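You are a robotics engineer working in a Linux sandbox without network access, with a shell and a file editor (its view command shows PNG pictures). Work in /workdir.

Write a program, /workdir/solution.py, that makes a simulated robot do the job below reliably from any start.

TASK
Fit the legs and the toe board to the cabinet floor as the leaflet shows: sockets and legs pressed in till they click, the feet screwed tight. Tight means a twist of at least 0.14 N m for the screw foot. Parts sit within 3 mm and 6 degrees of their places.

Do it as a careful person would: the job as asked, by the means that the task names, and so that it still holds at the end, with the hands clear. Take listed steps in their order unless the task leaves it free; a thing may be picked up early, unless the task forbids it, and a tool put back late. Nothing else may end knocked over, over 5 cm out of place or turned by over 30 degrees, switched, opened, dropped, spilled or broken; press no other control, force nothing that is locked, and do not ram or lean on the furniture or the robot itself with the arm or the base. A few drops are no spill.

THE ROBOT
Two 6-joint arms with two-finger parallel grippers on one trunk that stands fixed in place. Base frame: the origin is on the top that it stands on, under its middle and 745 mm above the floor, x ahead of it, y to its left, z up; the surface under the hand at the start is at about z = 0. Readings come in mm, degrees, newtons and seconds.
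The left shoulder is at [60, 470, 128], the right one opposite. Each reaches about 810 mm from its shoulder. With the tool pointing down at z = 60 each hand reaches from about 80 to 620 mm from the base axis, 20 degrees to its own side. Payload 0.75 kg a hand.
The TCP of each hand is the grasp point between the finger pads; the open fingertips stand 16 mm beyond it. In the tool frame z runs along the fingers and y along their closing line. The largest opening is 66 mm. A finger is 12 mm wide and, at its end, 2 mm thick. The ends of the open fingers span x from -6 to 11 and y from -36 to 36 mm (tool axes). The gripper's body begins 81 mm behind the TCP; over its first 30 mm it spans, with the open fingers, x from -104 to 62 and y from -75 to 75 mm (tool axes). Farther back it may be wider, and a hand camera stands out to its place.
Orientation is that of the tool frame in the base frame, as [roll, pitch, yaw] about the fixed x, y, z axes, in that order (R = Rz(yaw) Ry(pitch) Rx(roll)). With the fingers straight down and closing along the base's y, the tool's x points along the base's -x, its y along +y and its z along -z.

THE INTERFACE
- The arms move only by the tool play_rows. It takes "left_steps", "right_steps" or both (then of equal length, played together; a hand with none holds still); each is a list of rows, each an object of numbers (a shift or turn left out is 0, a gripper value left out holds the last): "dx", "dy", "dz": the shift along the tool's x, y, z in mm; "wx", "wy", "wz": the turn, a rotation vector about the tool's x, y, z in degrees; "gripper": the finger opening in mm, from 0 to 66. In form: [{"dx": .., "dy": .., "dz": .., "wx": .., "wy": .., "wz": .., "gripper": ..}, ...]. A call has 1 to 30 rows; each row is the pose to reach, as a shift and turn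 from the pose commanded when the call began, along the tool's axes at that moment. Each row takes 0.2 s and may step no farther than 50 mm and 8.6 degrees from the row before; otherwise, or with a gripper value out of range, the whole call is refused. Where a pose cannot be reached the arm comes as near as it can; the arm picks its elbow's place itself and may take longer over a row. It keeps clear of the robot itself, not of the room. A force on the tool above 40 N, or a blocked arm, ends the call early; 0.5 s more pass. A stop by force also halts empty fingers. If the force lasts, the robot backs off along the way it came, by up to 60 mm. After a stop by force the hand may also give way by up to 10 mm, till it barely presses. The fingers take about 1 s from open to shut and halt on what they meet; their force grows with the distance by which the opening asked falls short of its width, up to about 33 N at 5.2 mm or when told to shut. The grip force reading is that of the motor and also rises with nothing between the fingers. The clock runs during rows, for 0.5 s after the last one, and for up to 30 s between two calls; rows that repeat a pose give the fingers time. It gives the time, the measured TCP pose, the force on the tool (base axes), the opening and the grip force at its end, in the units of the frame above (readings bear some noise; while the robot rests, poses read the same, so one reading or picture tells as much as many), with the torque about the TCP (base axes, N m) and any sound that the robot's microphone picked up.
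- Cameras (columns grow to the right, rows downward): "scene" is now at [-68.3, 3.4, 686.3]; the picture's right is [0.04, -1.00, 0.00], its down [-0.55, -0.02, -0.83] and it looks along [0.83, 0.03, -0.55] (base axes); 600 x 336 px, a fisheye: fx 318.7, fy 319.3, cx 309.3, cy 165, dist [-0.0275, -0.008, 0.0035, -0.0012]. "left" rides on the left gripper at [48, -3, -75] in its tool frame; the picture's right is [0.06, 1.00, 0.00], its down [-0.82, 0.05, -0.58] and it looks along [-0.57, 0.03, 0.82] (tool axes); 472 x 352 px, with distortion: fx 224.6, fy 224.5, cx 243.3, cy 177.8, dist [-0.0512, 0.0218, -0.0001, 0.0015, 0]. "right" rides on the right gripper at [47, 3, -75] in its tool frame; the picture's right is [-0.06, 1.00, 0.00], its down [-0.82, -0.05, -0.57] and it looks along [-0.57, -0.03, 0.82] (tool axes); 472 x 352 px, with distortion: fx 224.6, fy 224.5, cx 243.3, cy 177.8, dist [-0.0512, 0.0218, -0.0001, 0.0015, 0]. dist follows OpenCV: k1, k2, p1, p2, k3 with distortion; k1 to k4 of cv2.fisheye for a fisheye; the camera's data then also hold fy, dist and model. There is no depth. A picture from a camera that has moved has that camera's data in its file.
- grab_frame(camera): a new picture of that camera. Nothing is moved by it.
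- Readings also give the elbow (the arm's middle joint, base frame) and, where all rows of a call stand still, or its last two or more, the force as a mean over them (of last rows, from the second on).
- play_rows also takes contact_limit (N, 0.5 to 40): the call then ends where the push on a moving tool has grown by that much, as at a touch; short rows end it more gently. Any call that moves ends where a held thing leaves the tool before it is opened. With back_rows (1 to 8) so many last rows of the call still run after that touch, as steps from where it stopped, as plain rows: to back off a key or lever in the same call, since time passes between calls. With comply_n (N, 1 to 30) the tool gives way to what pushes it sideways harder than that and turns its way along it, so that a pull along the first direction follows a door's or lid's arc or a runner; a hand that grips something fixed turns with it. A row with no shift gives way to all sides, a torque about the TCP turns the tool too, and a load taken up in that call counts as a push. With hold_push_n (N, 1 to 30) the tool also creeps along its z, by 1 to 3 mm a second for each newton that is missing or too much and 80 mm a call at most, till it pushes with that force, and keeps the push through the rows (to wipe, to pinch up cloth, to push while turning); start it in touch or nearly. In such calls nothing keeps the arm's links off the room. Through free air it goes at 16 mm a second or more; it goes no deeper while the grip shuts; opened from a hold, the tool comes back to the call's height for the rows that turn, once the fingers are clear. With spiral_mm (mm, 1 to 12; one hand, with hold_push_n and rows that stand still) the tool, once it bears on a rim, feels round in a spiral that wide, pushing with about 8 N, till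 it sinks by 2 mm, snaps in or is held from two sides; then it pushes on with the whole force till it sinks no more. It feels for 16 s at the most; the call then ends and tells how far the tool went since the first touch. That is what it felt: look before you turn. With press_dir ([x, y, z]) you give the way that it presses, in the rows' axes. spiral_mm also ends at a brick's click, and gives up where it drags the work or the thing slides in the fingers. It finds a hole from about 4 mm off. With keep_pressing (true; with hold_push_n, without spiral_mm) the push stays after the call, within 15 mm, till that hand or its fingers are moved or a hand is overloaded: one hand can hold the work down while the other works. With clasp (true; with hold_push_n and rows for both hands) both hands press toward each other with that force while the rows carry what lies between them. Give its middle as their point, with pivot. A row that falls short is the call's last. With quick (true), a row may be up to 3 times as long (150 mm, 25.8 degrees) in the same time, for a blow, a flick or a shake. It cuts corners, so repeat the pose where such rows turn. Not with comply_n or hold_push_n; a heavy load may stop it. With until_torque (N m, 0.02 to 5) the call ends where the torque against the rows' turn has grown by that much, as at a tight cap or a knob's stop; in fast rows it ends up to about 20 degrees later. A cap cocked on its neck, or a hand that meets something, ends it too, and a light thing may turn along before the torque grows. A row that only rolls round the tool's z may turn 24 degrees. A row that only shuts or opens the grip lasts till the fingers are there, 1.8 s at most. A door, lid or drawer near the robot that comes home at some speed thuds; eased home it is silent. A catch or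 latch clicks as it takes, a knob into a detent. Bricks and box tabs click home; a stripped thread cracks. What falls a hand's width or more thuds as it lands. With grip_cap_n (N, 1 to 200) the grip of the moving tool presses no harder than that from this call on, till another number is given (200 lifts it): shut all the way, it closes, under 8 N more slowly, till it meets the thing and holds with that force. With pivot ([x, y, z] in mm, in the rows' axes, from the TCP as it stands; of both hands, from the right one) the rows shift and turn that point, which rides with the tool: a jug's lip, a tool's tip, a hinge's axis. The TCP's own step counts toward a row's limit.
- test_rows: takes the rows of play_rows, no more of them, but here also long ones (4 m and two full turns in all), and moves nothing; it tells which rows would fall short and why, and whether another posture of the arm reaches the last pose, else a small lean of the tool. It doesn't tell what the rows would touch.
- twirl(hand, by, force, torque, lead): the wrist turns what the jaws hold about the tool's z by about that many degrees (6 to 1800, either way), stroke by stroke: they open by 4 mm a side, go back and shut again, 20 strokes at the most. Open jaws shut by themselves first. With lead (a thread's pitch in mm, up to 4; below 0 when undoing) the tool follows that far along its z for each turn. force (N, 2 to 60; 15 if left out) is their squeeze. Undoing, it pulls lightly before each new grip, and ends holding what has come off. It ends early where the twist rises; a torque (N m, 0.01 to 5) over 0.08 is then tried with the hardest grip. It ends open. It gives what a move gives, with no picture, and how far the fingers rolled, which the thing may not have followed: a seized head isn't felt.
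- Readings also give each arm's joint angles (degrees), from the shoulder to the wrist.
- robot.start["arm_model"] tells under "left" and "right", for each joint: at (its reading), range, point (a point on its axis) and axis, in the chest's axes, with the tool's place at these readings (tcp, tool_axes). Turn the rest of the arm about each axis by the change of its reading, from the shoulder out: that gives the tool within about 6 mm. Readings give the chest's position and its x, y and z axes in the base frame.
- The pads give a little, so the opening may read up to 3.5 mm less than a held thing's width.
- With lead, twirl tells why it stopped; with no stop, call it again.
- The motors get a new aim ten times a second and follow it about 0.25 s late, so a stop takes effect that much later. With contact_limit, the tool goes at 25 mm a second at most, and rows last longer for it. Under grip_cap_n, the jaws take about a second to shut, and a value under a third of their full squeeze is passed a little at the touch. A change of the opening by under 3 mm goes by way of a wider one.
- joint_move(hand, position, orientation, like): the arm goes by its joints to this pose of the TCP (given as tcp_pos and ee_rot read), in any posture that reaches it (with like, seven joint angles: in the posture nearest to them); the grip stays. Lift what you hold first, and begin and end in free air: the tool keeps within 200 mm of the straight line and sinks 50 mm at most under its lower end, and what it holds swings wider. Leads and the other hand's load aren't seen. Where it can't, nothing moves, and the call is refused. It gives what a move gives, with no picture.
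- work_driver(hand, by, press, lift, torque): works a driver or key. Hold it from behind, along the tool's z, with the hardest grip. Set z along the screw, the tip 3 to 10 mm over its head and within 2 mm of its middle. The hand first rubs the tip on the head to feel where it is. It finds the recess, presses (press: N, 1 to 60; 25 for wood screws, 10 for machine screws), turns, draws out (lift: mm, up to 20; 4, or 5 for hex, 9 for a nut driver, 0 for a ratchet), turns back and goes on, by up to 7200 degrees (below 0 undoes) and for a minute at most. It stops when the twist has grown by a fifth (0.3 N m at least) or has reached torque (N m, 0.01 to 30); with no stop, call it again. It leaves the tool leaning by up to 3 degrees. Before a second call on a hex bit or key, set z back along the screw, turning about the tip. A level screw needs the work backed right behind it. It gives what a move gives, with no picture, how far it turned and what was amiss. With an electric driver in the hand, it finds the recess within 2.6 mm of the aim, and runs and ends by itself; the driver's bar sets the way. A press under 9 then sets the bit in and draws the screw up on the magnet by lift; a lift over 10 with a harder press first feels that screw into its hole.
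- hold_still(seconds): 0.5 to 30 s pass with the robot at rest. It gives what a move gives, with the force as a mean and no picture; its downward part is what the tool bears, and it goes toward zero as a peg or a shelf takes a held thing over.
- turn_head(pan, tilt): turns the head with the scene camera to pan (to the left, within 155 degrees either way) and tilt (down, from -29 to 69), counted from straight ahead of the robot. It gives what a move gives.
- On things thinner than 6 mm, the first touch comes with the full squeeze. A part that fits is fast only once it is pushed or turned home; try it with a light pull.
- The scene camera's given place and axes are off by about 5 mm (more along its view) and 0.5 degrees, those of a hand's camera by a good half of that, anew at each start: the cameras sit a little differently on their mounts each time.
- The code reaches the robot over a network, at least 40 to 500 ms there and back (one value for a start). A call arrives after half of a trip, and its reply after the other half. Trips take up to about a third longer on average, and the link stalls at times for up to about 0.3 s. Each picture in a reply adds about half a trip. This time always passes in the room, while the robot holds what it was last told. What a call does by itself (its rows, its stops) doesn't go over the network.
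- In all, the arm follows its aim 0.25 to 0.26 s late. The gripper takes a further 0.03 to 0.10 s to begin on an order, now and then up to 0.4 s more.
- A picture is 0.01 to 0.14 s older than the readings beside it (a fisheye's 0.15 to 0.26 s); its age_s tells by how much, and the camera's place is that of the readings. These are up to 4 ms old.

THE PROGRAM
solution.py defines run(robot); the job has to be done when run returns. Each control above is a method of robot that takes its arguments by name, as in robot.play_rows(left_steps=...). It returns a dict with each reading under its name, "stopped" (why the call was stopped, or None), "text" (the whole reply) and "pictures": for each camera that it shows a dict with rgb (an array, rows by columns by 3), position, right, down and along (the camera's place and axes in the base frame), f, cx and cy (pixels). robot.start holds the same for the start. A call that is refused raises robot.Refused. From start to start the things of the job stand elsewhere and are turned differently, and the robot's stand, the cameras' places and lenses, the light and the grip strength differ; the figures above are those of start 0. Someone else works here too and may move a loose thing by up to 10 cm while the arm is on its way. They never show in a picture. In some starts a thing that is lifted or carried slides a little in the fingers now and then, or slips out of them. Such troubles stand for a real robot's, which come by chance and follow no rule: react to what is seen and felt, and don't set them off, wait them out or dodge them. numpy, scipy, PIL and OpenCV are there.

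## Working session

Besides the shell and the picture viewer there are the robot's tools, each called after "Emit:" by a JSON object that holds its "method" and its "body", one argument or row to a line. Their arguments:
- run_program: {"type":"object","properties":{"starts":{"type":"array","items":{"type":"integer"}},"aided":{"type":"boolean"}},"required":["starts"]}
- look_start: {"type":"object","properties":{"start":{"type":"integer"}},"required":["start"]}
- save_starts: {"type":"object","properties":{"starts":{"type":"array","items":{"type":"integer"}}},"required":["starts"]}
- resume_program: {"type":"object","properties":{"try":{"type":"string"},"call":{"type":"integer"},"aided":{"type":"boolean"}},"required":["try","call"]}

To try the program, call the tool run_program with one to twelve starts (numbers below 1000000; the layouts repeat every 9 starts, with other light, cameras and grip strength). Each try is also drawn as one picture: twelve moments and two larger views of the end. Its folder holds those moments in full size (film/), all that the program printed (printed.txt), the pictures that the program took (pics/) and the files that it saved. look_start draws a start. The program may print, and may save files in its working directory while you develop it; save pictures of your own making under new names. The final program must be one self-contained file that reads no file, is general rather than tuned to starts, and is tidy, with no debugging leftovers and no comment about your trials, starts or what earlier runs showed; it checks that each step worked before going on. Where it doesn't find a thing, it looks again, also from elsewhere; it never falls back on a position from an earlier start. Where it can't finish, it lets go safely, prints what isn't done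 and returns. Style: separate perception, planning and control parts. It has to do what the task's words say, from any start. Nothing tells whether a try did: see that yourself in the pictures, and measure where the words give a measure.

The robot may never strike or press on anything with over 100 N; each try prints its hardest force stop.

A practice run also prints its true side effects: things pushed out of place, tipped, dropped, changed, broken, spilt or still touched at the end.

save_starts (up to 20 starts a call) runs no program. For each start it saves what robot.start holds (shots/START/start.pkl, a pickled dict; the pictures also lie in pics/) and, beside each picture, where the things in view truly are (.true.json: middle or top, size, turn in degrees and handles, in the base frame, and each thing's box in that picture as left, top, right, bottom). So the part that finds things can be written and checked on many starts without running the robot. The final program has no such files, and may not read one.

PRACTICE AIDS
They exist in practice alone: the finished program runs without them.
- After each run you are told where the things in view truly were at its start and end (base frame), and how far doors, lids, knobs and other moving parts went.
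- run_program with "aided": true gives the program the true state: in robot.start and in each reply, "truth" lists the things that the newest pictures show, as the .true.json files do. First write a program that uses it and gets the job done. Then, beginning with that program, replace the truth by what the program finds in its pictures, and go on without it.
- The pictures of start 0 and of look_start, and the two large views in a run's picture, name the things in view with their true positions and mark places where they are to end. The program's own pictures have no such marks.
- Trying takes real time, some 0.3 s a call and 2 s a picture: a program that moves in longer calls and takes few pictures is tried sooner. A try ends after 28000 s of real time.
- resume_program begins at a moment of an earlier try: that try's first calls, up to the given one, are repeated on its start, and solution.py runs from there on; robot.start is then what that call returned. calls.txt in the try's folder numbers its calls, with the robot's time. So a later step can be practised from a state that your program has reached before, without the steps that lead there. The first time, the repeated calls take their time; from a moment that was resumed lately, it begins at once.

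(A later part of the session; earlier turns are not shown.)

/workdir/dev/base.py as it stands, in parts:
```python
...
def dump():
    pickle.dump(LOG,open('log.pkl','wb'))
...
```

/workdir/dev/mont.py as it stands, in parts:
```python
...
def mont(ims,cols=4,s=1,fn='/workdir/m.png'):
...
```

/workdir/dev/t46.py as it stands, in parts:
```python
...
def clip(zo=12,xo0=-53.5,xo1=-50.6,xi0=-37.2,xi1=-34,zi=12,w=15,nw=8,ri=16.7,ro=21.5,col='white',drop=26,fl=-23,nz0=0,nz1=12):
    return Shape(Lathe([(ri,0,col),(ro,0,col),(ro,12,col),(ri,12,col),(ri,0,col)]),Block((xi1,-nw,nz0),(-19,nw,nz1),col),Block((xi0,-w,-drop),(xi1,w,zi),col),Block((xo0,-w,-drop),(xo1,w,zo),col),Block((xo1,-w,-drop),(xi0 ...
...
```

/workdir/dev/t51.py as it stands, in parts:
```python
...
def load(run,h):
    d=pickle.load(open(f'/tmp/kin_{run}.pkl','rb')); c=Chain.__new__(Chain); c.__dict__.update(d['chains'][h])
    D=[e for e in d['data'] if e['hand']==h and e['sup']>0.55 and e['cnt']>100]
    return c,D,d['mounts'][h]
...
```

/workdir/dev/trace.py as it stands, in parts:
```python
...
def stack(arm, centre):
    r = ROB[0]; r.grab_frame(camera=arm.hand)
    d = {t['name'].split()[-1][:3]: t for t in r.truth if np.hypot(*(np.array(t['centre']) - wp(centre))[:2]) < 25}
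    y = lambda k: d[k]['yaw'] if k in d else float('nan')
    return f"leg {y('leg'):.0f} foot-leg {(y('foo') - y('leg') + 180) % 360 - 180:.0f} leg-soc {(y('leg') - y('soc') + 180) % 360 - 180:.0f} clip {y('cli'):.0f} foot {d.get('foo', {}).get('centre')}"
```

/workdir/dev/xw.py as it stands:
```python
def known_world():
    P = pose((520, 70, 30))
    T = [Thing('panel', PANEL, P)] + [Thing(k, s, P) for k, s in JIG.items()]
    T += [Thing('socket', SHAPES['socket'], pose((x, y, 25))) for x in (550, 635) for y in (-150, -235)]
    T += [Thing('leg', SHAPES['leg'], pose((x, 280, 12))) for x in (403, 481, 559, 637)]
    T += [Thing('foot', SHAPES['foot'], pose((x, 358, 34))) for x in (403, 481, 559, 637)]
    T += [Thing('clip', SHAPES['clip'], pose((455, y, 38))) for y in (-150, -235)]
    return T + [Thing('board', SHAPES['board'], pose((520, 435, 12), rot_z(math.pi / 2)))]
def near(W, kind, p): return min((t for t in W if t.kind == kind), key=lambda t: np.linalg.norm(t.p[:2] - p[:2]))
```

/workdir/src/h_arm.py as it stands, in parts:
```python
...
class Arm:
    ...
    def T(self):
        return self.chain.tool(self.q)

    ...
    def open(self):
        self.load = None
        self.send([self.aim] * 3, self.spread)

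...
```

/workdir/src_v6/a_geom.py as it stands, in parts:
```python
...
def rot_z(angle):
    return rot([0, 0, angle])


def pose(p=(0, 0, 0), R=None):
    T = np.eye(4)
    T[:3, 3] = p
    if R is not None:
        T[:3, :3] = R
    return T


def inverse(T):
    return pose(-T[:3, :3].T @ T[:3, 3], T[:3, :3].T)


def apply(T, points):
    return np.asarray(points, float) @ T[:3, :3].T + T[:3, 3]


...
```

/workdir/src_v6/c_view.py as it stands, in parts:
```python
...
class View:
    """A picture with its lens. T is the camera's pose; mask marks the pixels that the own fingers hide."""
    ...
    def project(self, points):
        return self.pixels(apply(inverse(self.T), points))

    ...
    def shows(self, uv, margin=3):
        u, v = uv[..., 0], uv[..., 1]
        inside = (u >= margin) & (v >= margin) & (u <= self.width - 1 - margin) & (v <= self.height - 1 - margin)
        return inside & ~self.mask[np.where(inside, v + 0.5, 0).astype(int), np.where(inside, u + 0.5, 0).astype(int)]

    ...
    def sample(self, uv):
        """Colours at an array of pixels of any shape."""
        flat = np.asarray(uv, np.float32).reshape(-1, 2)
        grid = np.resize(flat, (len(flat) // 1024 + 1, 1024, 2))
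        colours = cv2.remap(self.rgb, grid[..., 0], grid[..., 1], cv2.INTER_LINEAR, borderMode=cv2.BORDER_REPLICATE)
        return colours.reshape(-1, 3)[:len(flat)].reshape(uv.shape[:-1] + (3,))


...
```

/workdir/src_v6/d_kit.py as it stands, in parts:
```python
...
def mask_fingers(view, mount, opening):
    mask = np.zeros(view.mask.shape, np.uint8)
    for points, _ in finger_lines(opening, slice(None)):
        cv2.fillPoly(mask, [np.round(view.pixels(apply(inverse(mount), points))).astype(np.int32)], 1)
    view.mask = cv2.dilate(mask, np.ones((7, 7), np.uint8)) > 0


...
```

```bash
cd /workdir; cat src/d_kit.py; python3 - <<'E'
import json
d=json.load(open('/workdir/shots/0/pics/000_scene.true.json')) if __import__('os').path.exists('/workdir/shots/0/pics/000_scene.true.json') else None
import glob
if d is None: print(glob.glob('/workdir/shots/0/**',recursive=True))
else:
    for t in (d if isinstance(d,list) else d.get('things',d)):
        if any(w in t['name'] for w in ('board','panel')): print(t)
E
```

```text
# ======================================================================================
# Perception: the shapes of the kit, of its jig and of the fingers
# ======================================================================================

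SOCKET_HEIGHT, SOCKET_FLOOR, PEG = 26.0, 4.0, 11.0
LEG_HEIGHT, HEAD, STEM = 67.5, 14.2, 19.0
RING, CHANNEL_X, CHANNEL_FLOOR, CHANNEL_LIP, CHANNEL_DROP = 12.0, -44.0, -23.0, 6.0, 26.0
BOARD_LENGTH, BOARD_HEIGHT, PANEL_THICKNESS = 301.5, 80.0, 18.0

# The origin of a part lies on its axis, in the face that it rests on once it is fitted.
SHAPES = {
    "socket": Shape(Lathe([(0, -PEG, "black"), (6.8, -PEG, "black"), (6.8, 0, "black"), (25.9, 0, "black"),
                           (25.9, 3.3, "black"), (21, 4, "black"), (21, SOCKET_HEIGHT, "black"),
                           (17.2, SOCKET_HEIGHT, "cavity"), (17.2, SOCKET_FLOOR, "cavity"), (0, SOCKET_FLOOR, "cavity")])),
    "leg": Shape(Lathe([(0, 0, "steel"), (16, 0, "steel"), (16, 60.2, "brass"), (16, LEG_HEIGHT, "brass"),
                        (12.3, LEG_HEIGHT, "cavity"), (12.3, 30, "cavity"), (0, 30, "cavity")])),
    "foot": Shape(Lathe([(0, -STEM, "black"), (10.5, -STEM, "black"), (10.5, 0, "black"), (23.6, 0, "black"),
                         (23.6, 11.5, "black"), (22.2, 13.8, "black"), (16, HEAD, "pad"), (0, HEAD, "pad")])),
    "clip": Shape(Lathe([(16.7, 0, "white"), (21.5, 0, "white"), (21.5, RING, "white"), (16.7, RING, "white"),
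                         (16.7, 0, "white")]),
                  Block((-34, -8, 0), (-19, 8, RING), "white"),
                  Block((-37.5, -15, -CHANNEL_DROP), (-34, 15, RING), "white"),
                  Block((-53.1, -15, -CHANNEL_DROP), (-50.6, 15, CHANNEL_LIP), "white"),
                  Block((-50.6, -15, -CHANNEL_DROP), (-37.5, 15, CHANNEL_FLOOR), "white")),
    "board": Shape(Block((-6, -BOARD_LENGTH / 2, 0), (6, BOARD_LENGTH / 2, BOARD_HEIGHT), "white")),
    "easel": Shape(Block((-96, -210, 0), (96, 210, 2), "card"),
                   Placed(Block((-2, -210, 4), (2, 210, 305), "white"), (96, 0, 0), rot([0, -0.514, 0]))),
}

# The panel's origin is the middle of its top; its -x side bears the blue label.
HOLES = [(-45.0, 105.0), (-45.0, -105.0), (85.0, 105.0), (85.0, -105.0)]
LABEL_X, LABEL_LENGTH = -111.0, 200.0
MAT_TOP, BENCH_TOP = -PANEL_THICKNESS, -30.0
PANEL = Shape(Block((-125, -152.5, MAT_TOP), (125, 152.5, 0), "birch"),
              Block((LABEL_X - 9, -LABEL_LENGTH / 2, 0), (LABEL_X + 9, LABEL_LENGTH / 2, 0.05), "blue"),
              Block((-125.01, -152.5, MAT_TOP), (-125, 152.5, 0), "white"),
              *[Placed(Lathe([(7.4, 0, "bore"), (7.4, 0.05, "bore"), (0, 0.05, "bore")]), (x, y, 0)) for x, y in HOLES])
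POST = Lathe([(19.5, MAT_TOP, "beech"), (19.5, 8, "beech"), (15.5, 8, "beech"), (15.5, 13, "beech"), (0, 13, "beech")])
JIG = {
    "mat": Shape(Block((-166, -399.5, BENCH_TOP), (167, 399.5, MAT_TOP), "mat")),
    "stops": Shape(*[Block((x * 134, y * 153, MAT_TOP), (x * 91, y * 163, -8), "beech") for x in (-1, 1) for y in (-1, 1)],
                   *[Block((-134, y * 153, MAT_TOP), (-125.7, y * 118, -8), "beech") for y in (-1, 1)]),
    "tray": Shape(Block((0, -335, MAT_TOP), (145, -190, -5), "beech")),
    "rack": Shape(Block((-140, 268, MAT_TOP), (140, 308, 2), "beech")),
    "posts": Shape(Placed(POST, (-65, -220, 0)), Placed(POST, (-65, -305, 0))),
    "holders": Shape(*[Block((x * 122, 365 + y * 6.5, MAT_TOP), (x * 98, 365 + y * 16, -4), "beech")
                       for x in (-1, 1) for y in (-1, 1)]),
    "backdrop": Shape(Block((-450, -650, BENCH_TOP - 20), (210, 530, BENCH_TOP), "bench")),
}

# One finger as the hand camera sees it, in tool axes with y counted from the pad. Its first four sides are true edges.
FINGER = np.array([(-19.8, 5.15, -34.4), (-1.5, 0, 16), (8.4, 0, 16), (8.4, 2.1, 16), (16, 18.3, -21.4), (22, 22, -34),
                   (26, 30, -40), (26, 70, -40), (-40, 70, -70), (-32, 7, -70)])


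def finger_lines(opening, sides, count=12):
    """Points along the first sides of both fingers' outlines, in tool axes, and the sides' directions."""
    ends = FINGER + [0, opening / 2, 0]
    runs = (np.roll(ends, -1, 0) - ends)[sides]
    points = ends[sides, None] + (np.arange(count)[:, None] + 0.5) / count * runs[:, None]
    runs = np.broadcast_to(unit(runs)[:, None], points.shape)
    return [(points.reshape(-1, 3) * [1, y, 1], runs.reshape(-1, 3) * [y, 1, y]) for y in (1, -1)]


def mask_fingers(view, mount, opening):
    mask = np.zeros(view.mask.shape, np.uint8)
    for points, _ in finger_lines(opening, slice(None)):
        cv2.fillPoly(mask, [np.round(view.pixels(apply(inverse(mount), points))).astype(np.int32)], 1)
    view.mask = cv2.dilate(mask, np.ones((7, 7), np.uint8)) > 0


def fit_mount(views, mount):
    """The hand camera's pose on the tool, from the fingers' edges in (view, opening) pairs."""
    prior, state = np.diag(spread(3.0, 0.3) ** -2), np.zeros(6)
    for reach in (24, 16, 10, 6, 3, 2):
        rows, misses, offsets = [], [], np.arange(-reach, reach + 0.1, 0.25)
        for view, opening in views:
            points, runs = map(np.vstack, zip(*finger_lines(opening, [0, 1, 3])))
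            def project(p, twist=state):
                return view.pixels(apply(inverse(nudged(mount, twist)), p))
            uv = project(points)
            along = unit(project(points + 0.05 * runs) - uv)
            normal = np.c_[along[:, 1], -along[:, 0]]
            inner, outer = (view.sample(uv + (offsets[:, None, None] + d) * normal).mean(-1) for d in (-1, 1))
            rise = (outer - inner) * (inner < 130)
            good = (rise.max(0) > 14) & (rise.argmax(0) % (len(offsets) - 1) > 0)
            rows.append(np.stack([((project(points, state + d) - uv) * normal).sum(1) / 1e-4 for d in 1e-4 * np.eye(6)], 1)[good])
            misses.append(offsets[rise.argmax(0)][good])
        J, miss, change = np.vstack(rows), np.concatenate(misses), np.zeros(6)
        for scale in (reach, reach / 2, reach / 4, reach / 4):
            weight = 0.5 / (1 + ((miss - J @ change) / scale) ** 2) ** 2
            change = np.linalg.solve(J.T @ (J * weight[:, None]) + prior, J.T @ (weight * miss) - prior @ state)
        state = state + change
    return nudged(mount, state)
{'name': 'short toe board', 'centre': [520.0, 435.0, 52.0], 'size': [305.0, 12.0, 80.0], 'yaw': 180.0, 'tilt': 0, 'foot_top_z': [12.0, 92.0], 'box': [142, 187, 197, 284]}
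```

View /workdir/runs/029_start785/fit_0792.jpg

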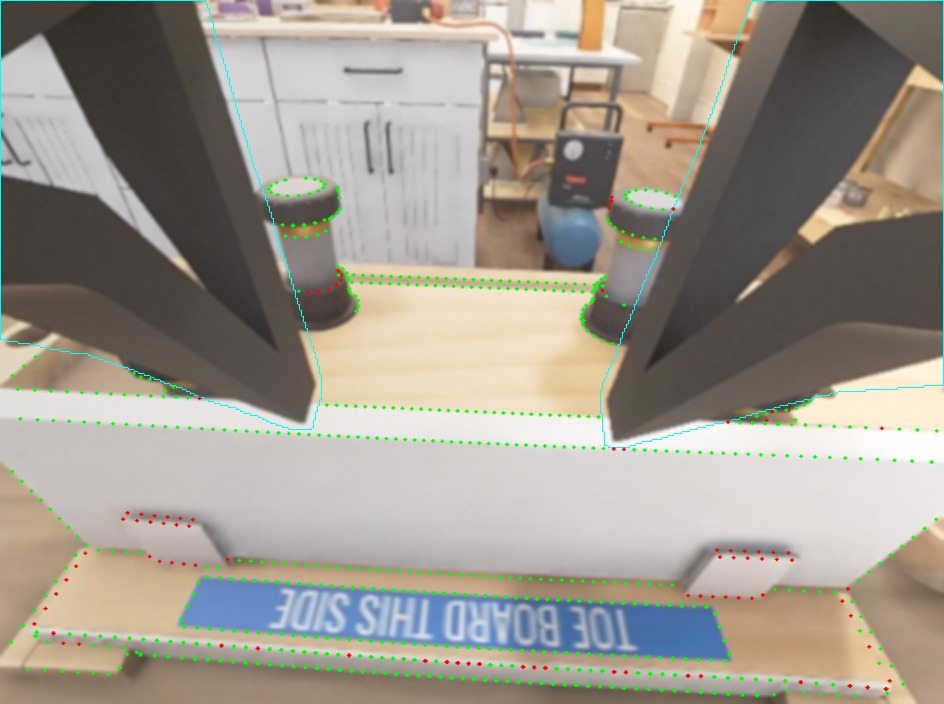

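```bash
cd /workdir; grep -n "BOARD_LENGTH" src*/d_kit.py src/*.py | cut -c1-160; grep -ln "BOARD_LENGTH\|301.5" dev/*.py; cat dev/lib.py; cat src/c_view.py | sed -n 60,228p
```

```text
src/d_kit.py:10:BOARD_LENGTH, BOARD_HEIGHT, PANEL_THICKNESS = 301.5, 80.0, 18.0
src/d_kit.py:27:    "board": Shape(Block((-6, -BOARD_LENGTH / 2, 0), (6, BOARD_LENGTH / 2, BOARD_HEIGHT), "white")),
src_v1/d_kit.py:10:BOARD_LENGTH, BOARD_HEIGHT, PANEL_THICKNESS = 305.0, 80.0, 18.0
src_v1/d_kit.py:28:    "board": Shape(Block((-6, -BOARD_LENGTH / 2, 0), (6, BOARD_LENGTH / 2, BOARD_HEIGHT), "white")),
src_v2/d_kit.py:10:BOARD_LENGTH, BOARD_HEIGHT, PANEL_THICKNESS = 305.0, 80.0, 18.0
src_v2/d_kit.py:27:    "board": Shape(Block((-6, -BOARD_LENGTH / 2, 0), (6, BOARD_LENGTH / 2, BOARD_HEIGHT), "white")),
src_v3/d_kit.py:10:BOARD_LENGTH, BOARD_HEIGHT, PANEL_THICKNESS = 301.5, 80.0, 18.0
src_v3/d_kit.py:27:    "board": Shape(Block((-6, -BOARD_LENGTH / 2, 0), (6, BOARD_LENGTH / 2, BOARD_HEIGHT), "white")),
src_v4/d_kit.py:10:BOARD_LENGTH, BOARD_HEIGHT, PANEL_THICKNESS = 301.5, 80.0, 18.0
src_v4/d_kit.py:27:    "board": Shape(Block((-6, -BOARD_LENGTH / 2, 0), (6, BOARD_LENGTH / 2, BOARD_HEIGHT), "white")),
src_v5/d_kit.py:10:BOARD_LENGTH, BOARD_HEIGHT, PANEL_THICKNESS = 301.5, 80.0, 18.0
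src_v5/d_kit.py:27:    "board": Shape(Block((-6, -BOARD_LENGTH / 2, 0), (6, BOARD_LENGTH / 2, BOARD_HEIGHT), "white")),
src_v6/d_kit.py:10:BOARD_LENGTH, BOARD_HEIGHT, PANEL_THICKNESS = 301.5, 80.0, 18.0
src_v6/d_kit.py:27:    "board": Shape(Block((-6, -BOARD_LENGTH / 2, 0), (6, BOARD_LENGTH / 2, BOARD_HEIGHT), "white")),
src/d_kit.py:10:BOARD_LENGTH, BOARD_HEIGHT, PANEL_THICKNESS = 301.5, 80.0, 18.0
src/d_kit.py:27:    "board": Shape(Block((-6, -BOARD_LENGTH / 2, 0), (6, BOARD_LENGTH / 2, BOARD_HEIGHT), "white")),
import sys,pickle,time,glob
sys.path.insert(0,'/workdir/dev')
for f in sorted(glob.glob('/workdir/src/*.py'))+['/workdir/dev/harness.py','/workdir/dev/xw.py']:
    exec(compile(open(f).read(),f,'exec'))
from mont import mont
def toolT(r,h): return pose(r[h+'_tcp_pos'],Rotation.from_euler('xyz',r[h+'_ee_rot'],degrees=True).as_matrix())
    def sample(self, uv):
        """Colours at an array of pixels of any shape."""
        flat = np.asarray(uv, np.float32).reshape(-1, 2)
        grid = np.resize(flat, (len(flat) // 1024 + 1, 1024, 2))
        colours = cv2.remap(self.rgb, grid[..., 0], grid[..., 1], cv2.INTER_LINEAR, borderMode=cv2.BORDER_REPLICATE)
        return colours.reshape(-1, 3)[:len(flat)].reshape(uv.shape[:-1] + (3,))


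class Edges:
    """Points on the visible edges of things, with the change of colour that is expected across each."""

    SPACING = 4.5

    def __init__(self, view, things, wanted=None):
        eye, step = view.T[:3, 3], self.SPACING / view.K[0, 0]
        local, tangents, owner = [np.zeros((0, 3))], [np.zeros((0, 3))], [np.zeros(0, int)]
        for number, thing in enumerate(things):
            if thing.kind != "backdrop" and (wanted is None or thing in wanted):
                own_eye = apply(inverse(thing.T), eye)
                for solid in thing.shape.solids:
                    p, t = solid.edges(own_eye, step)
                    local.append(p), tangents.append(t), owner.append(np.full(len(p), number))
        self.things = things
        self.local, self.tangent, self.owner = np.vstack(local), np.vstack(tangents), np.concatenate(owner)
        self.contrast = np.zeros((len(self.owner), 3))
        self.keep(view.shows(view.project(self.points())))
        if len(self.owner):
            offset = self.points() - eye
            self.keep(cast(things, eye, unit(offset))[0] > np.linalg.norm(offset, axis=1) - 0.7)
        if len(self.owner):
            uv, normal = self.in_picture(view)
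            sides = []
            for side in (1.2, -1.2):
                _, colour, index = cast(things, eye, view.rays(uv + side * normal))
                sides.append(np.where(index[:, None] < 0, np.nan, colour))
            dark = np.fmin(sides[0].max(1), sides[1].max(1)) < 60
            room = np.where(dark[:, None], 130.0, np.fmin(*sides))
            self.contrast = np.nan_to_num(np.where(np.isnan(sides[0]), room, sides[0])
                                          - np.where(np.isnan(sides[1]), room, sides[1])) @ VIVID
            self.keep(np.linalg.norm(self.contrast, axis=1) > 35)

    def keep(self, chosen):
        self.local, self.tangent = self.local[chosen], self.tangent[chosen]
        self.owner, self.contrast = self.owner[chosen], self.contrast[chosen]

    def points(self, local=None):
        poses = np.array([thing.T for thing in self.things])[self.owner]
        return np.einsum("nij,nj->ni", poses[:, :3, :3], self.local if local is None else local) + poses[:, :3, 3]

    def in_picture(self, view):
        """The points' pixels, and unit normals to the edges there."""
        uv = view.project(self.points())
        along = unit(view.project(self.points(self.local + 0.05 * self.tangent)) - uv)
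        return uv, np.c_[-along[:, 1], along[:, 0]]

    def strength(self, view, uv, normal, chosen=slice(None)):
        """How well the picture's change of colour at uv (... x points x 2) agrees with the expected one, 0 to 1."""
        change = (view.sample(uv + normal) - view.sample(uv - normal)) @ VIVID
        size = np.linalg.norm(self.contrast[chosen], axis=1)
        agree = np.maximum((change * self.contrast[chosen]).sum(-1) / size, 0)
        agree *= (agree / (np.linalg.norm(change, axis=-1) + 1e-6)) ** 2
        return agree / (agree + 8 + 0.15 * size) * view.shows(uv, 1)

    def seek(self, view, reach):
        """For each point the offset along its normal to the likeliest edge within reach, and a weight for it."""
        uv, normal = self.in_picture(view)
        offsets = np.arange(-reach - 1, reach + 1.01, 0.5)
        s = self.strength(view, uv + offsets[:, None, None] * normal, normal)
        peak = (s[1:-1] >= s[:-2]) & (s[1:-1] > s[2:]) & (s[:-2] > 0) & (s[2:] > 0)
        best = (peak * s[1:-1] * np.exp(-0.5 * (offsets[1:-1, None] / (0.8 * reach + 0.5)) ** 2)).argmax(0)
        n = np.arange(len(uv))
        before, top, after = s[best, n], s[best + 1, n], s[best + 2, n]
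        fine = 0.25 * (before - after) / np.minimum(before - 2 * top + after, -1e-6)
        weight = peak[best, n] * np.clip((top - 0.15) / 0.35, 0, 1)
        return uv, normal, offsets[best + 1] + np.clip(fine, -0.5, 0.5), weight


class Fit:
    """Moves the camera and the free things, each within its doubt, till the model's edges lie on the picture's."""

    PIXEL_NOISE = 1.6

    def __init__(self, view, things, camera_cov=None, free=(), wanted=None, pivot=None):
        self.view, self.things, self.free, self.wanted = view, things, list(free), wanted
        self.pivot = view.T[:3, 3].copy() if pivot is None else pivot
        self.rig = inverse(pose(self.pivot)) @ view.T
        self.priors = [pose(self.pivot)] + [thing.T for thing in self.free]
        self.cov = np.diag(np.concatenate([np.zeros(6)] + [thing.doubt ** 2 for thing in self.free]) + 1e-12)
        if camera_cov is not None:
            self.cov[:6, :6] += camera_cov
        self.prior_info = np.linalg.inv(self.cov)
        self.info = np.zeros_like(self.cov)
        self.state = np.zeros(len(self.cov))
        self.edges, self.matched = None, None

    def put(self, state):
        self.state = state
        self.view.T = nudged(self.priors[0], state[:6]) @ self.rig
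        for k, thing in enumerate(self.free, 1):
            thing.T = nudged(self.priors[k], state[6 * k:6 * k + 6])

    def slopes(self, uv, normal):
        """How far each edge point moves along its normal for a change of each unknown."""
        points = self.edges.points()
        push = np.stack([((self.view.project(points + 0.02 * axis) - uv) * normal).sum(1) / 0.02 for axis in np.eye(3)], 1)
        J = np.zeros((len(uv), len(self.state)))
        J[:, :6] = -np.c_[push, np.cross(points - self.pivot - self.state[:3], push)]
        for k, thing in enumerate(self.free, 1):
            own = self.edges.owner == self.things.index(thing)
            J[own, 6 * k:6 * k + 6] = np.c_[push[own], np.cross(points[own] - thing.p, push[own])]
        return J

    def refine(self, reaches):
        for reach in reaches:
            uv, normal, offset, weight = self.edges.seek(self.view, reach)
            J, change, scale = self.slopes(uv, normal), np.zeros(len(self.state)), 0.45 + 0.22 * reach
            for scale in (2.5 * scale, 1.5 * scale, scale, scale):
                w = weight / (1 + ((offset - J @ change) / scale) ** 2) ** 2 / max(self.PIXEL_NOISE, 1.5 * scale) ** 2
                self.info = J.T @ (J * w[:, None])
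                change = np.linalg.solve(self.info + self.prior_info, J.T @ (w * offset) - self.prior_info @ self.state)
            self.matched = weight * (np.abs(offset - J @ change) < 1.1)
            self.put(self.state + change)

    def scout(self, count):
        """The best of many states drawn within the doubts, best first."""
        uv, normal = self.edges.in_picture(self.view)
        chosen = np.linspace(0, len(uv) - 1, min(len(uv), 220)).astype(int)
        J = self.slopes(uv, normal)[chosen]
        offsets = np.arange(-60.0, 61.0)
        table = self.edges.strength(self.view, uv[chosen] + offsets[:, None, None] * normal[chosen], normal[chosen], chosen)
        table = cv2.GaussianBlur(cv2.dilate(table.astype(np.float32), np.ones((3, 1))), (1, 0), sigmaX=1, sigmaY=1.5)
        random, root = np.random.default_rng(0), np.linalg.cholesky(self.cov)
        draws = random.normal(size=(count, len(root))) * random.uniform(0.3, 1.3, (count, 1))
        for width in (0.35, 0.2, 0.1, 0.05):
            moves = np.clip(draws @ root.T @ J.T + 60.5, 0, 120).astype(int)
            score = table[moves, np.arange(len(chosen))].mean(1) - 0.002 * (draws ** 2).sum(1)
            best = draws[np.argsort(-score)[:count // 25]]
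            draws = np.repeat(best, 25, 0) + random.normal(size=(25 * len(best), len(root))) * width
        picks = [best[0]]
        for draw in best[1:]:
            if len(picks) < 3 and all(np.abs(J @ root @ (draw - pick)).mean() > 2 for pick in picks):
                picks.append(draw)
        return [self.state + root @ pick for pick in picks]

    def solve(self, draws=0):
        self.edges = Edges(self.view, self.things, self.wanted)
        self.matched = np.zeros(len(self.edges.owner))
        if len(self.matched) < 8:
            return self
        first, results = self.edges, []
        for start in [self.state] + (self.scout(draws) if draws else []):
            self.put(start)
            self.edges = first
            self.refine((6, 4, 3))
            results.append((self.matched.mean() - 0.002 * self.state @ self.prior_info @ self.state, self.state))
        self.put(max(results, key=lambda result: result[0])[1])
        self.edges = Edges(self.view, self.things, self.wanted)
        self.matched = np.zeros(len(self.edges.owner))
        if len(self.matched) >= 8:
            self.refine((3, 2, 1.5))
            self.cov = np.linalg.inv(self.info + self.prior_info)
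        return self

    def support(self, thing=None):
        """The share of the expected edge points that were found. Faint ones count little, and so do few."""
        weight = np.clip((np.linalg.norm(self.edges.contrast, axis=1) - 45) / 50, 0.15, 1)
        if thing is not None:
            weight *= self.edges.owner == self.things.index(thing)
        return weight @ self.matched / (weight.sum() + 10)
```

```bash
cd /workdir/dev; export OMP_NUM_THREADS=1 OPENBLAS_NUM_THREADS=1; cat > t81.py <<'E'
exec(open('lib.py').read())
import re
ims=[]
for run in sorted(glob.glob('../runs/029*'))+sorted(glob.glob('../runs/021*')):
    log=pickle.load(open(run+'/log.pkl','rb'))
    S=[l for l in log if l[1]=='state']
    n,_,_,st=S[-1]
    if not st['free'] or st['W'][st['free'][0]][0]!='board': continue
    pic=[l for l in log if l[0]==n and l[1]=='grab_frame'][0][3]['pictures'][st['hand']]
    pickle.dump((st,pic),open(f'/tmp/board_{run[-3:]}.pkl','wb'))
    v=View(pic); v.T=st['cam']; B=st['W'][st['free'][0]][1]; F=st['W'][0][1]
    print(run[-12:],st['hand'],apply(inverse(F),v.T[:3,3]).round(), apply(inverse(F),apply(B,(0,0,40))).round(1))
E
python3 t81.py; cat mont.py | head -20
```

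```text
029_start780 left [-204.   -3.  231.] [-89.8   0.3  42.2]
029_start781 left [-178.   -3.  186.] [-90.6   1.1  42.3]
029_start782 left [-213.   -4.  230.] [-89.7   0.2  42.3]
029_start783 left [-170.   -7.  185.] [-90.1   1.   42.1]
029_start784 left [-176.   -4.  186.] [-89.   -0.6  42.6]
029_start785 left [-175.   -3.  182.] [-89.   -0.6  42.5]
029_start787 left [-211.   -5.  229.] [-89.1  -0.9  42.3]
029_start788 left [-174.    2.  182.] [-90.3   0.6  42.4]
029_start789 left [-215.   -6.  232.] [-90.3   0.5  42.4]
029_start790 left [-207.   -1.  231.] [-89.6  -0.5  41.3]
029_start798 left [-209.   -1.  231.] [-88.8   0.7  41.3]
021_start729 left [-179.   -1.  188.] [-90.9   1.1  42.5]
021_start730 left [-170.   -3.  182.] [-90.4   0.6  42.1]
021_start731 left [-177.   -4.  186.] [-89.5   0.1  42.5]
021_start732 left [-169.   -2.  184.] [-89.6   1.2  42.1]
021_start733 left [-176.   -0.  188.] [-90.3   1.4  42.5]
021_start734 left [-174.   -2.  185.] [-89.8  -0.1  42.5]
021_start736 left [-173.   -5.  182.] [-90.1   1.   42. ]
021_start737 left [-208.   -5.  230.] [-90.3   0.4  43. ]
021_start738 left [-171.   -5.  186.] [-89.2   1.3  42.3]
021_start739 left [-174.   -1.  183.] [-90.4   1.4  42.1]
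021_start744 left [-92. 223. 173.] [-88.6  -2.   41.8]
import pickle,cv2,numpy as np,sys
def mont(ims,cols=4,s=1,fn='/workdir/m.png'):
    out=[]
    for t,im in ims:
        im=cv2.resize(np.ascontiguousarray(im),None,fx=s,fy=s,interpolation=cv2.INTER_CUBIC) if s!=1 else np.ascontiguousarray(im).copy()
        cv2.putText(im,str(t),(4,16),0,0.55,(255,0,255),2); out.append(im)
    H=max(i.shape[0] for i in out);W=max(i.shape[1] for i in out)
    out=[np.pad(i,((0,H-i.shape[0]),(0,W-i.shape[1]),(0,0))) for i in out]
    while len(out)%cols: out.append(np.zeros_like(out[0]))
    cv2.imwrite(fn,np.vstack([np.hstack(out[i:i+cols]) for i in range(0,len(out),cols)])[:,:,::-1])
```

```bash
cd /workdir/dev; export OMP_NUM_THREADS=1 OPENBLAS_NUM_THREADS=1; cat > t82.py <<'E'
exec(open('lib.py').read())
# rectified strips of the board's front face (plane x=-6 in the board frame) round both ends, and of the panel's top round the label's ends
rows=[]
for s in sys.argv[1:]:
    st,pic=pickle.load(open(f'/tmp/board_{s}.pkl','rb')); v=View(pic); v.T=st['cam']; B=st['W'][st['free'][0]][1]; F=st['W'][0][1]
    sg=np.sign(B[0,0]*F[0,0]); 
    if sg<0: B=B@pose(R=rot_z(math.pi))
    tiles=[]
    for side in (1,-1):
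        Y,Z=np.meshgrid(side*150+np.arange(20,-20,-0.2),np.arange(84,-6,-0.4))
        im=v.sample(v.project(apply(B,np.stack([-6+0*Y,Y,Z],-1).reshape(-1,3))).reshape(*Y.shape,2)).astype(np.uint8)
        for y in (150.75,152.5): im[::6,int(round((20-(side*y-side*150))/0.2))]=(255,0,0) if y<152 else (0,0,255)
        tiles.append((s,im))
    for side in (1,-1):
        Y,X=np.meshgrid(side*150+np.arange(20,-20,-0.2),np.arange(-55,-145,-0.4))
        im=v.sample(v.project(apply(F,np.stack([X,Y,0*X],-1).reshape(-1,3))).reshape(*Y.shape,2)).astype(np.uint8)
        im[::6,int(round((20-(side*2.5))/0.2))]=(0,0,255)
        tiles.append((s,im))
    rows+=tiles
mont(rows,8,1)
E
python3 t82.py 785 787 780 783 790 782
```

```text
(no output)
```

View /workdir/m.png

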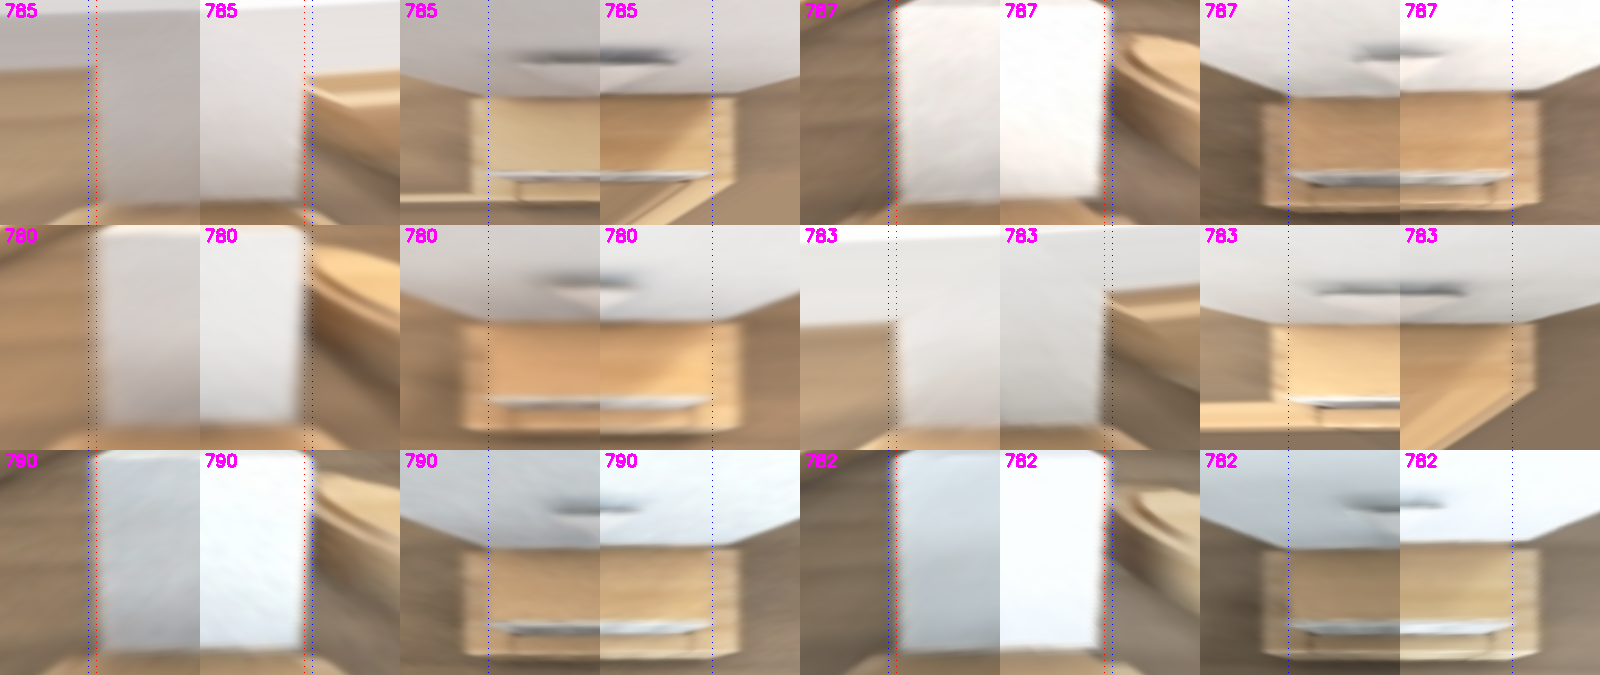

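```bash
cd /workdir; for r in runs/029_start* runs/021_start*; do awk '/fit ==== board/,0' $r/trace.txt | grep -E "take_hold .*board" -A1 | head -2 | cut -c1-170 | tail -1; done; awk '/fit ==== board/,0' runs/029_start785/trace.txt | cut -c1-200 | head -30
```

```text
 781  1680   look> l [ 0.1  0.1 -0.3 -0.  -0.  -0. ] sup 0.91/174 board [516.2 434.9  11.9] lean [-0. -0.] yaw 90.0 0.86/59 
 717  1560   look> l [ 0.1 -0.2 -0.  -0.  -0.  -0. ] sup 0.92/213 board [517.4 434.8  12. ] lean [-0. -0.] yaw 90.0 0.90/90 
 815  1745   look> l [-0.  -0.5  0.2 -0.   0.   0. ] sup 0.93/211 board [519.5 435.1  11.9] lean [-0. -0.] yaw 90.0 0.88/75 
 751  1950   look> l [ 0.3  0.  -0.1  0.  -0.  -0. ] sup 0.94/201 board [517.8 434.7  12. ] lean [-0. -0.] yaw 90.0 0.90/88 
 764  1645   look> l [ 0.1 -0.1 -0.4 -0.1 -0.  -0. ] sup 0.94/268 board [519.2 435.   11.9] lean [ 0. -0.] yaw 89.9 0.93/136 
 768  1699   look> l [-0.1  0.2 -0.4  0.   0.   0. ] sup 0.93/217 board [517.6 434.7  11.9] lean [-0. -0.] yaw 90.0 0.90/90 
 862  1921   look> l [ 0.1 -0.3 -0.3 -0.1 -0.  -0. ] sup 0.93/254 board [518.4 434.7  12.1] lean [ 0. -0.] yaw 90.2 0.92/122 
 752  1851   look> l [ 0.1 -0.6 -0.  -0.   0.  -0. ] sup 0.94/213 board [515.9 435.1  11.9] lean [-0. -0.] yaw 90.0 0.90/92 
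 801  1815   look> l [ 0.1  0.3 -0.3 -0.  -0.  -0. ] sup 0.93/203 board [517.6 434.9  11.9] lean [-0. -0.] yaw 90.1 0.86/61 
 746  1862   look> l [ 0.  -0.3 -0.2 -0.   0.  -0. ] sup 0.92/204 board [517.9 434.8  11.9] lean [-0. -0.] yaw 90.0 0.90/90 
 809  1780   look> l [ 0.1 -0.8 -0.   0.   0.  -0. ] sup 0.92/191 board [525.9 435.1  11.9] lean [-0. -0.] yaw 90.1 0.85/58 
 689  1654   look> l [ 0.2  0.1 -0.4 -0.  -0.  -0. ] sup 0.93/211 board [518.7 434.6  11.9] lean [-0. -0.] yaw 90.0 0.90/90 
 694  1527   look> l [-0.  -0.5  0.  -0.1  0.  -0. ] sup 0.93/217 board [518.6 434.9  11.9] lean [-0. -0.] yaw 89.9 0.90/90 
 723  1525   look> l [-0.  -0.4  0.2 -0.   0.   0. ] sup 0.89/228 board [518.4 434.9  12. ] lean [-0. -0.] yaw 90.0 0.90/90 
 672  1734   look> l [ 0.   0.1 -0.2 -0.   0.   0. ] sup 0.91/205 board [518.6 434.6  12. ] lean [-0. -0.] yaw 90.0 0.90/88 
 708  1506   look> l [-0.1 -0.3  0.2 -0.   0.   0. ] sup 0.93/199 board [519.2 434.9  11.9] lean [-0. -0.] yaw 90.0 0.89/81 
 667  1551   look> l [ 0.  -0.2 -0.2 -0.   0.   0. ] sup 0.91/209 board [517.5 435.2  11.9] lean [-0. -0.] yaw 89.8 0.90/90 
 647  1429   look> l [0.  0.1 0.  0.  0.  0. ] sup 0.93/220 board [519.3 434.9  11.9] lean [-0. -0.] yaw 90.0 0.89/90 
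 690  1568   look> l [-0.  -0.6 -0.2 -0.   0.   0. ] sup 0.82/241 board [519.4 435.   12. ] lean [-0.  0.] yaw 89.9 0.73/116 
 703  1645   look> l [ 0.1  0.1 -0.2 -0.  -0.   0. ] sup 0.92/204 board [517.3 434.6  11.9] lean [-0. -0.] yaw 89.9 0.90/90 
 704  1620   look> l [ 0.   0.1  0.  -0.   0.  -0. ] sup 0.94/264 board [518.  434.8  11.9] lean [-0. -0.] yaw 90.0 0.93/136 
 791  1710   look> l [-0.1  0.2 -0.2 -0.  -0.   0. ] sup 0.88/195 board [519. 435.  12.] lean [-0. -0.] yaw 90.1 0.87/67 
 746  1648 fit ==== board 0
 746  1648  align ==== clip 0
 746  1648   regard clip [474.3 175.   57.3] lean [-1.  -0.1] yaw -0.4
 748  1651    look> l [-0.7  0.  -0.1  0.  -0.  -0. ] sup 0.77/930 clip [474.8 175.1  57.2] lean [ 0.1 -0. ] yaw -1.9 0.70/145 
 748  1651   regard> clip [474.8 175.1  57.2] lean [ 0.1 -0. ] yaw -1.9 0.70 
 748  1651  align> ok
 748  1651  align ==== clip 1
 748  1651   regard clip [475.5 -34.5  55.4] lean [-0.2  0.2] yaw -0.1
 750  1656    look> l [ 0.3  0.2  0.1 -0.  -0.1 -0. ] sup 0.74/590 clip [475.2 -35.   56.2] lean [-0.9 -0.3] yaw -2.2 0.60/145 
 750  1656   regard> clip [475.2 -35.   56.2] lean [-0.9 -0.3] yaw -2.2 0.60 
 750  1656   reseat clip [475.2 -35.   56.2] lean [-0.9 -0.3] yaw -2.2
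 750  1656    take_hold right cost 1.5 clip [475.2 -35.   56.2] lean [-0.9 -0.3] yaw -2.2 tilt 19 daz -17 pad [0. 0. 9.] op 62
 754  1671     look> r [ 0.5 -0.   0.4  0.   0.  -0. ] sup 0.74/525 clip [475.4 -35.4  55.9] lean [-0.1 -0.1] yaw -2.4 0.65/117 
 756  1674     settle> [-0.5 -0.2 -1.2]
 757  1677    take_hold> w 41.8 miss [-0.4  0.  -1.2]
 759  1679    bear> 1.0 miss [ 0.1  0.3 -0.1] z 55.9 F [2.9 3.4 7.1] w 41.8 []
 763  1684    look> r [ 0.2 -0.2  0.2 -0.  -0.  -0. ] sup 0.78/576 clip [475.3 -34.5  55.6] lean [-0.   0.2] yaw -0.2 0.66/141 
 763  1684   regard clip [475.3 -34.5  55.6] lean [-0.   0.2] yaw -0.2
 765  1689    look> r [-0.1  0.1 -0.2  0.  -0.   0. ] sup 0.75/972 clip [475.  -34.6  56. ] lean [-0.3  0.3] yaw -0.0 0.68/139 
 765  1689   regard> clip [475.  -34.6  56. ] lean [-0.3  0.3] yaw -0.0 0.68 
 765  1689  align> ok
 765  1689  take_hold left cost 0.3 board [517.6 432.8  12. ] lean [-0. -0.] yaw 90.1 tilt 6 daz 6 pad [ 0.  0. 62.] op 40
 768  1699   look> l [-0.1  0.2 -0.4  0.   0.   0. ] sup 0.93/217 board [517.6 434.7  11.9] lean [-0. -0.] yaw 90.0 0.90/90 
 770  1702   settle> [0.2 0.4 0.2]
 771  1704  take_hold> w 11.6 miss [-0.1  0.5 -0.4]
 772  1706  put_in [431.  70.  33.] tilt 6 daz -43
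 774  1711    look> l [ 0.3 -0.  -0.1 -0.  -0.   0. ] sup 0.83/306 board [425.9  70.   79.4] lean [-0.   0.8] yaw -0.3 0.71/92  | clip [474.8 175.1  57.2] lean [ 0.1 -0. ] yaw -1.9 0.00/0  | clip [475
 775  1714    settle> [ 0.5  0.9 -2.6]
 776  1715    bear> 1 miss [1.5 0.2 0.1] z 61.1 F [ 11.5 -12.5   3.3] w 11.6 []
 777  1718   slide_in> board [431.8  70.3  45.3] lean [ 0.  -0.1] yaw -0.1
```

```bash
cd /workdir/dev; export OMP_NUM_THREADS=1 OPENBLAS_NUM_THREADS=1; cat > t83.py <<'E'
exec(open('lib.py').read())
# closest views of each end of the board
C=[]
for run in sorted(glob.glob('../runs/029*'))[:12]:
    log=pickle.load(open(run+'/log.pkl','rb'))
    pics={l[0]:l[3]['pictures'] for l in log if l[1]=='grab_frame'}
    for n,_,_,st in [l for l in log if l[1]=='state']:
        b=[T for k,T in st['W'] if k=='board']
        if not b or n not in pics: continue
        B=b[0]; F=st['W'][0][1]; v=View(pics[n][st['hand']]); v.T=st['cam']; mask_fingers(v,st['mount'],st['opening'])
        ax=F[:3,:3].T@B[:3,1]; inholder=abs(ax[0])>0.7
        sg=np.sign(ax[0]) if inholder else -np.sign(ax[1])
        for e in (1,-1):
            P=apply(B,np.array([(0,e*sg*151,z) for z in (20,50,75)])); uv=v.project(P)
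            if v.shows(uv,15).all():
                eye=apply(inverse(B),v.T[:3,3])
                C.append((e,np.linalg.norm(P[1]-v.T[:3,3]),run[-3:],n,uv[1],v.rgb,eye[1]*e*sg,inholder))
ims=[]
for e in (1,-1):
    for c in sorted([c for c in C if c[0]==e],key=lambda c:c[1]-(80 if c[6]>170 else 0))[:8]:
        u,w=c[4].astype(int); im=np.pad(np.clip(c[5],0,255).astype(np.uint8),((60,60),(60,60),(0,0)))[w:w+120,u:u+120][::-1,::-1]
        ims.append((f'{e} {c[2]}/{c[3]} d{c[1]:.0f} e{c[6]:.0f} h{int(c[7])}',im))
mont(ims,4,3)
E
python3 t83.py
```

```text
(no output)
```

View /workdir/m.png

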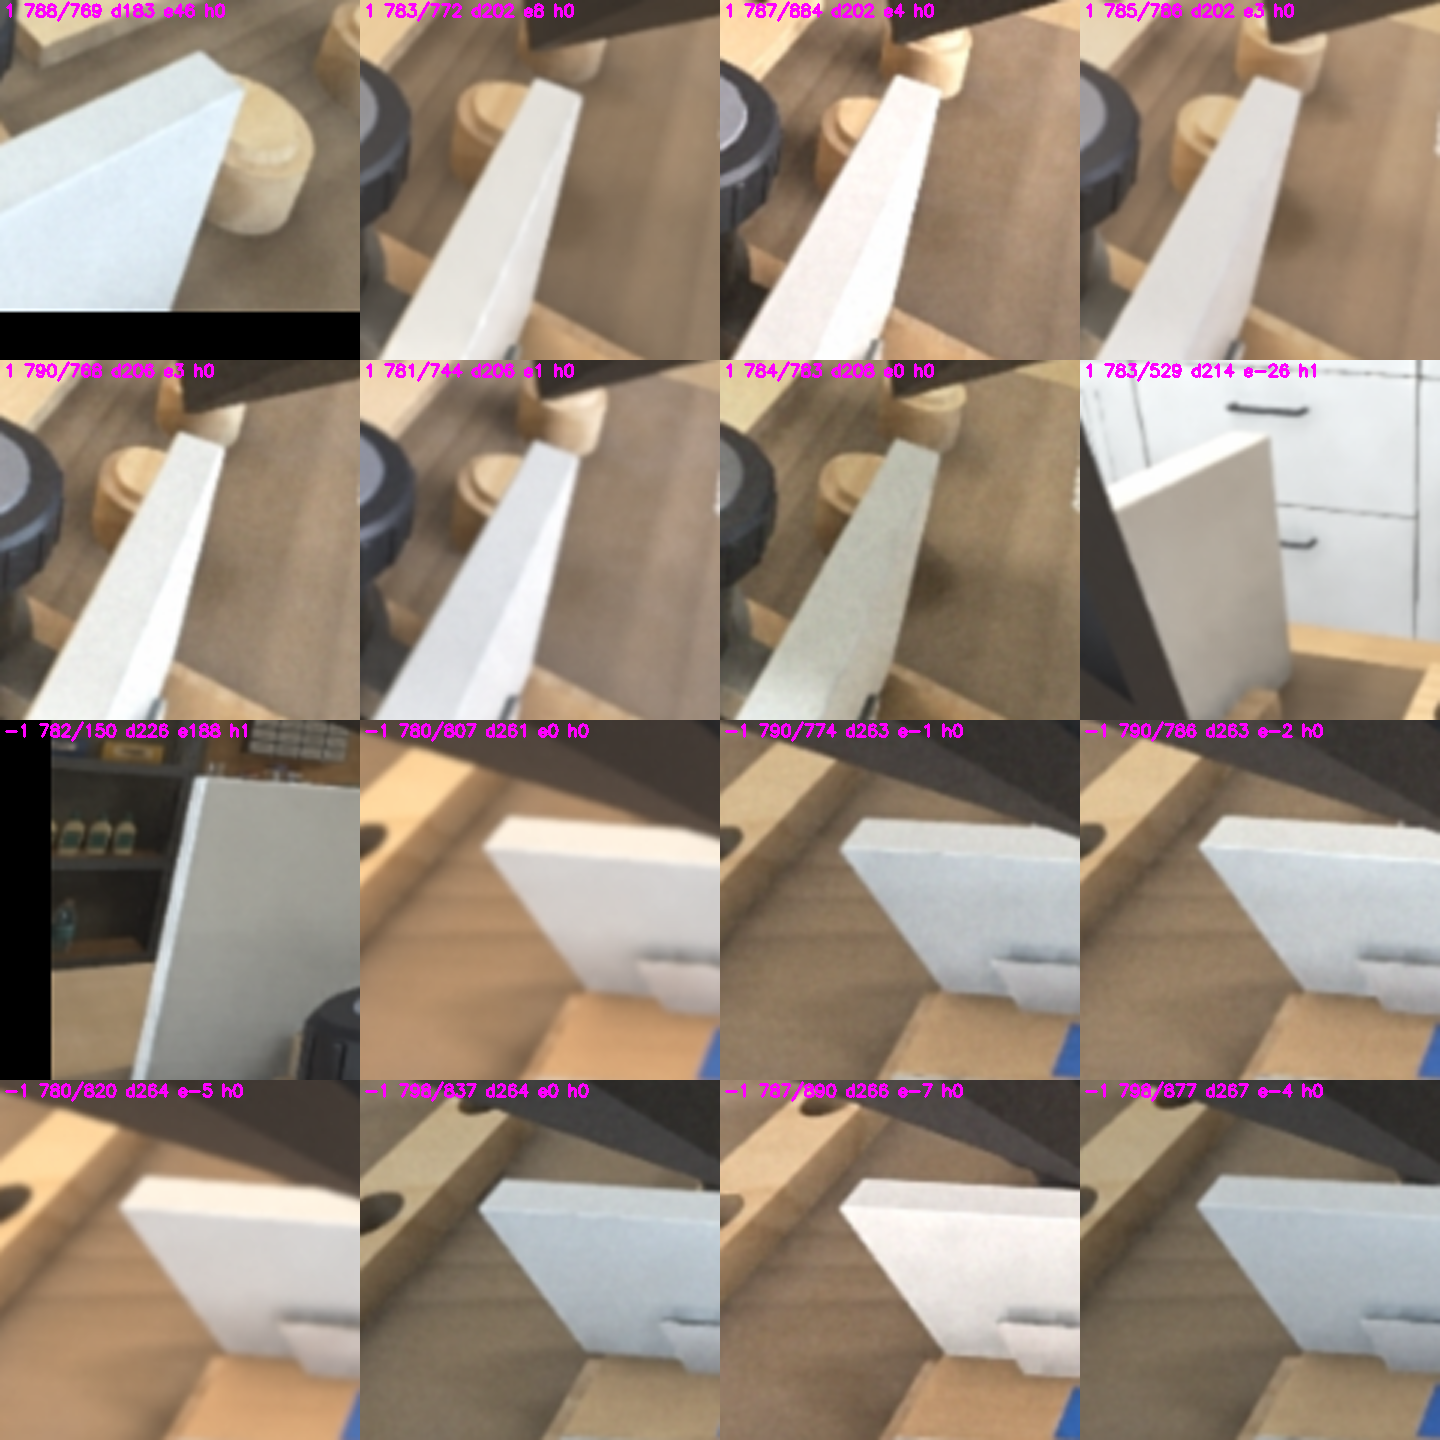

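```bash
cd /workdir; ls runs/021_start729 | grep -v "^fit_\|^state_"; cat runs/021_start729/printed.txt | head; grep -H "regard> board" runs/*/trace.txt | grep est-true | cut -c6-200 | tail -30; python3 - <<'E'
import json
d=json.load(open('/workdir/shots/0/pics/000_scene.true.json'))
for t in (d if isinstance(d,list) else d.get('things',d)):
    print(t['name'],t['centre'],t['size'])
E
```

```text
calls.txt
film
film.png
log.pkl
pics
printed.txt
solution.py
trace.txt
done: sockets, legs, clips, feet and toe board are fitted
cpu 51 time 1710.1 calls 716
017_start287/trace.txt: 731  1360  regard> board [429.8  67.8  32.8] lean [1.1 0.5] yaw -0.3 0.82 est-true [-0.4  1.2 -0.2] true [431.0, 67.0, 73.0] y90.0 t0
017_start287/trace.txt: 747  1384  regard> board [428.2  69.7  33.2] lean [ 0.5 -0.1] yaw -0.1 0.81 est-true [-0.5 -0.4  0.2] true [429.0, 70.0, 73.0] y90.0 t0
017_start302/trace.txt: 902  1752  regard> board [429.8  70.1  32.6] lean [0.8 0.1] yaw -0.7 0.78 est-true [ 0.4 -0.8 -0.4] true [430.0, 71.0, 73.0] y89.0 t0
toe clip [439.0, -150.0, 31.0] [43.0, 75.0, 38.0]
toe clip [439.0, -235.0, 31.0] [43.0, 75.0, 38.0]
short toe board [520.0, 435.0, 52.0] [305.0, 12.0, 80.0]
leg socket [635.0, -150.0, 33.0] [52.0, 51.0, 37.0]
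cabinet leg [637.0, 280.0, 46.0] [33.0, 33.0, 68.0]
screw foot [637.0, 358.0, 32.0] [47.0, 46.0, 33.0]
leg socket [550.0, -150.0, 33.0] [52.0, 51.0, 37.0]
cabinet leg [559.0, 280.0, 46.0] [33.0, 33.0, 68.0]
screw foot [559.0, 358.0, 32.0] [47.0, 46.0, 33.0]
leg socket [635.0, -235.0, 33.0] [52.0, 51.0, 37.0]
cabinet leg [481.0, 280.0, 46.0] [33.0, 33.0, 68.0]
screw foot [481.0, 358.0, 32.0] [47.0, 46.0, 33.0]
leg socket [550.0, -235.0, 33.0] [52.0, 51.0, 37.0]
cabinet leg [403.0, 280.0, 46.0] [33.0, 33.0, 68.0]
screw foot [403.0, 358.0, 32.0] [47.0, 46.0, 33.0]
legs leaflet [174.0, 25.0, 133.0] [420.0, 193.0, 265.0]
```

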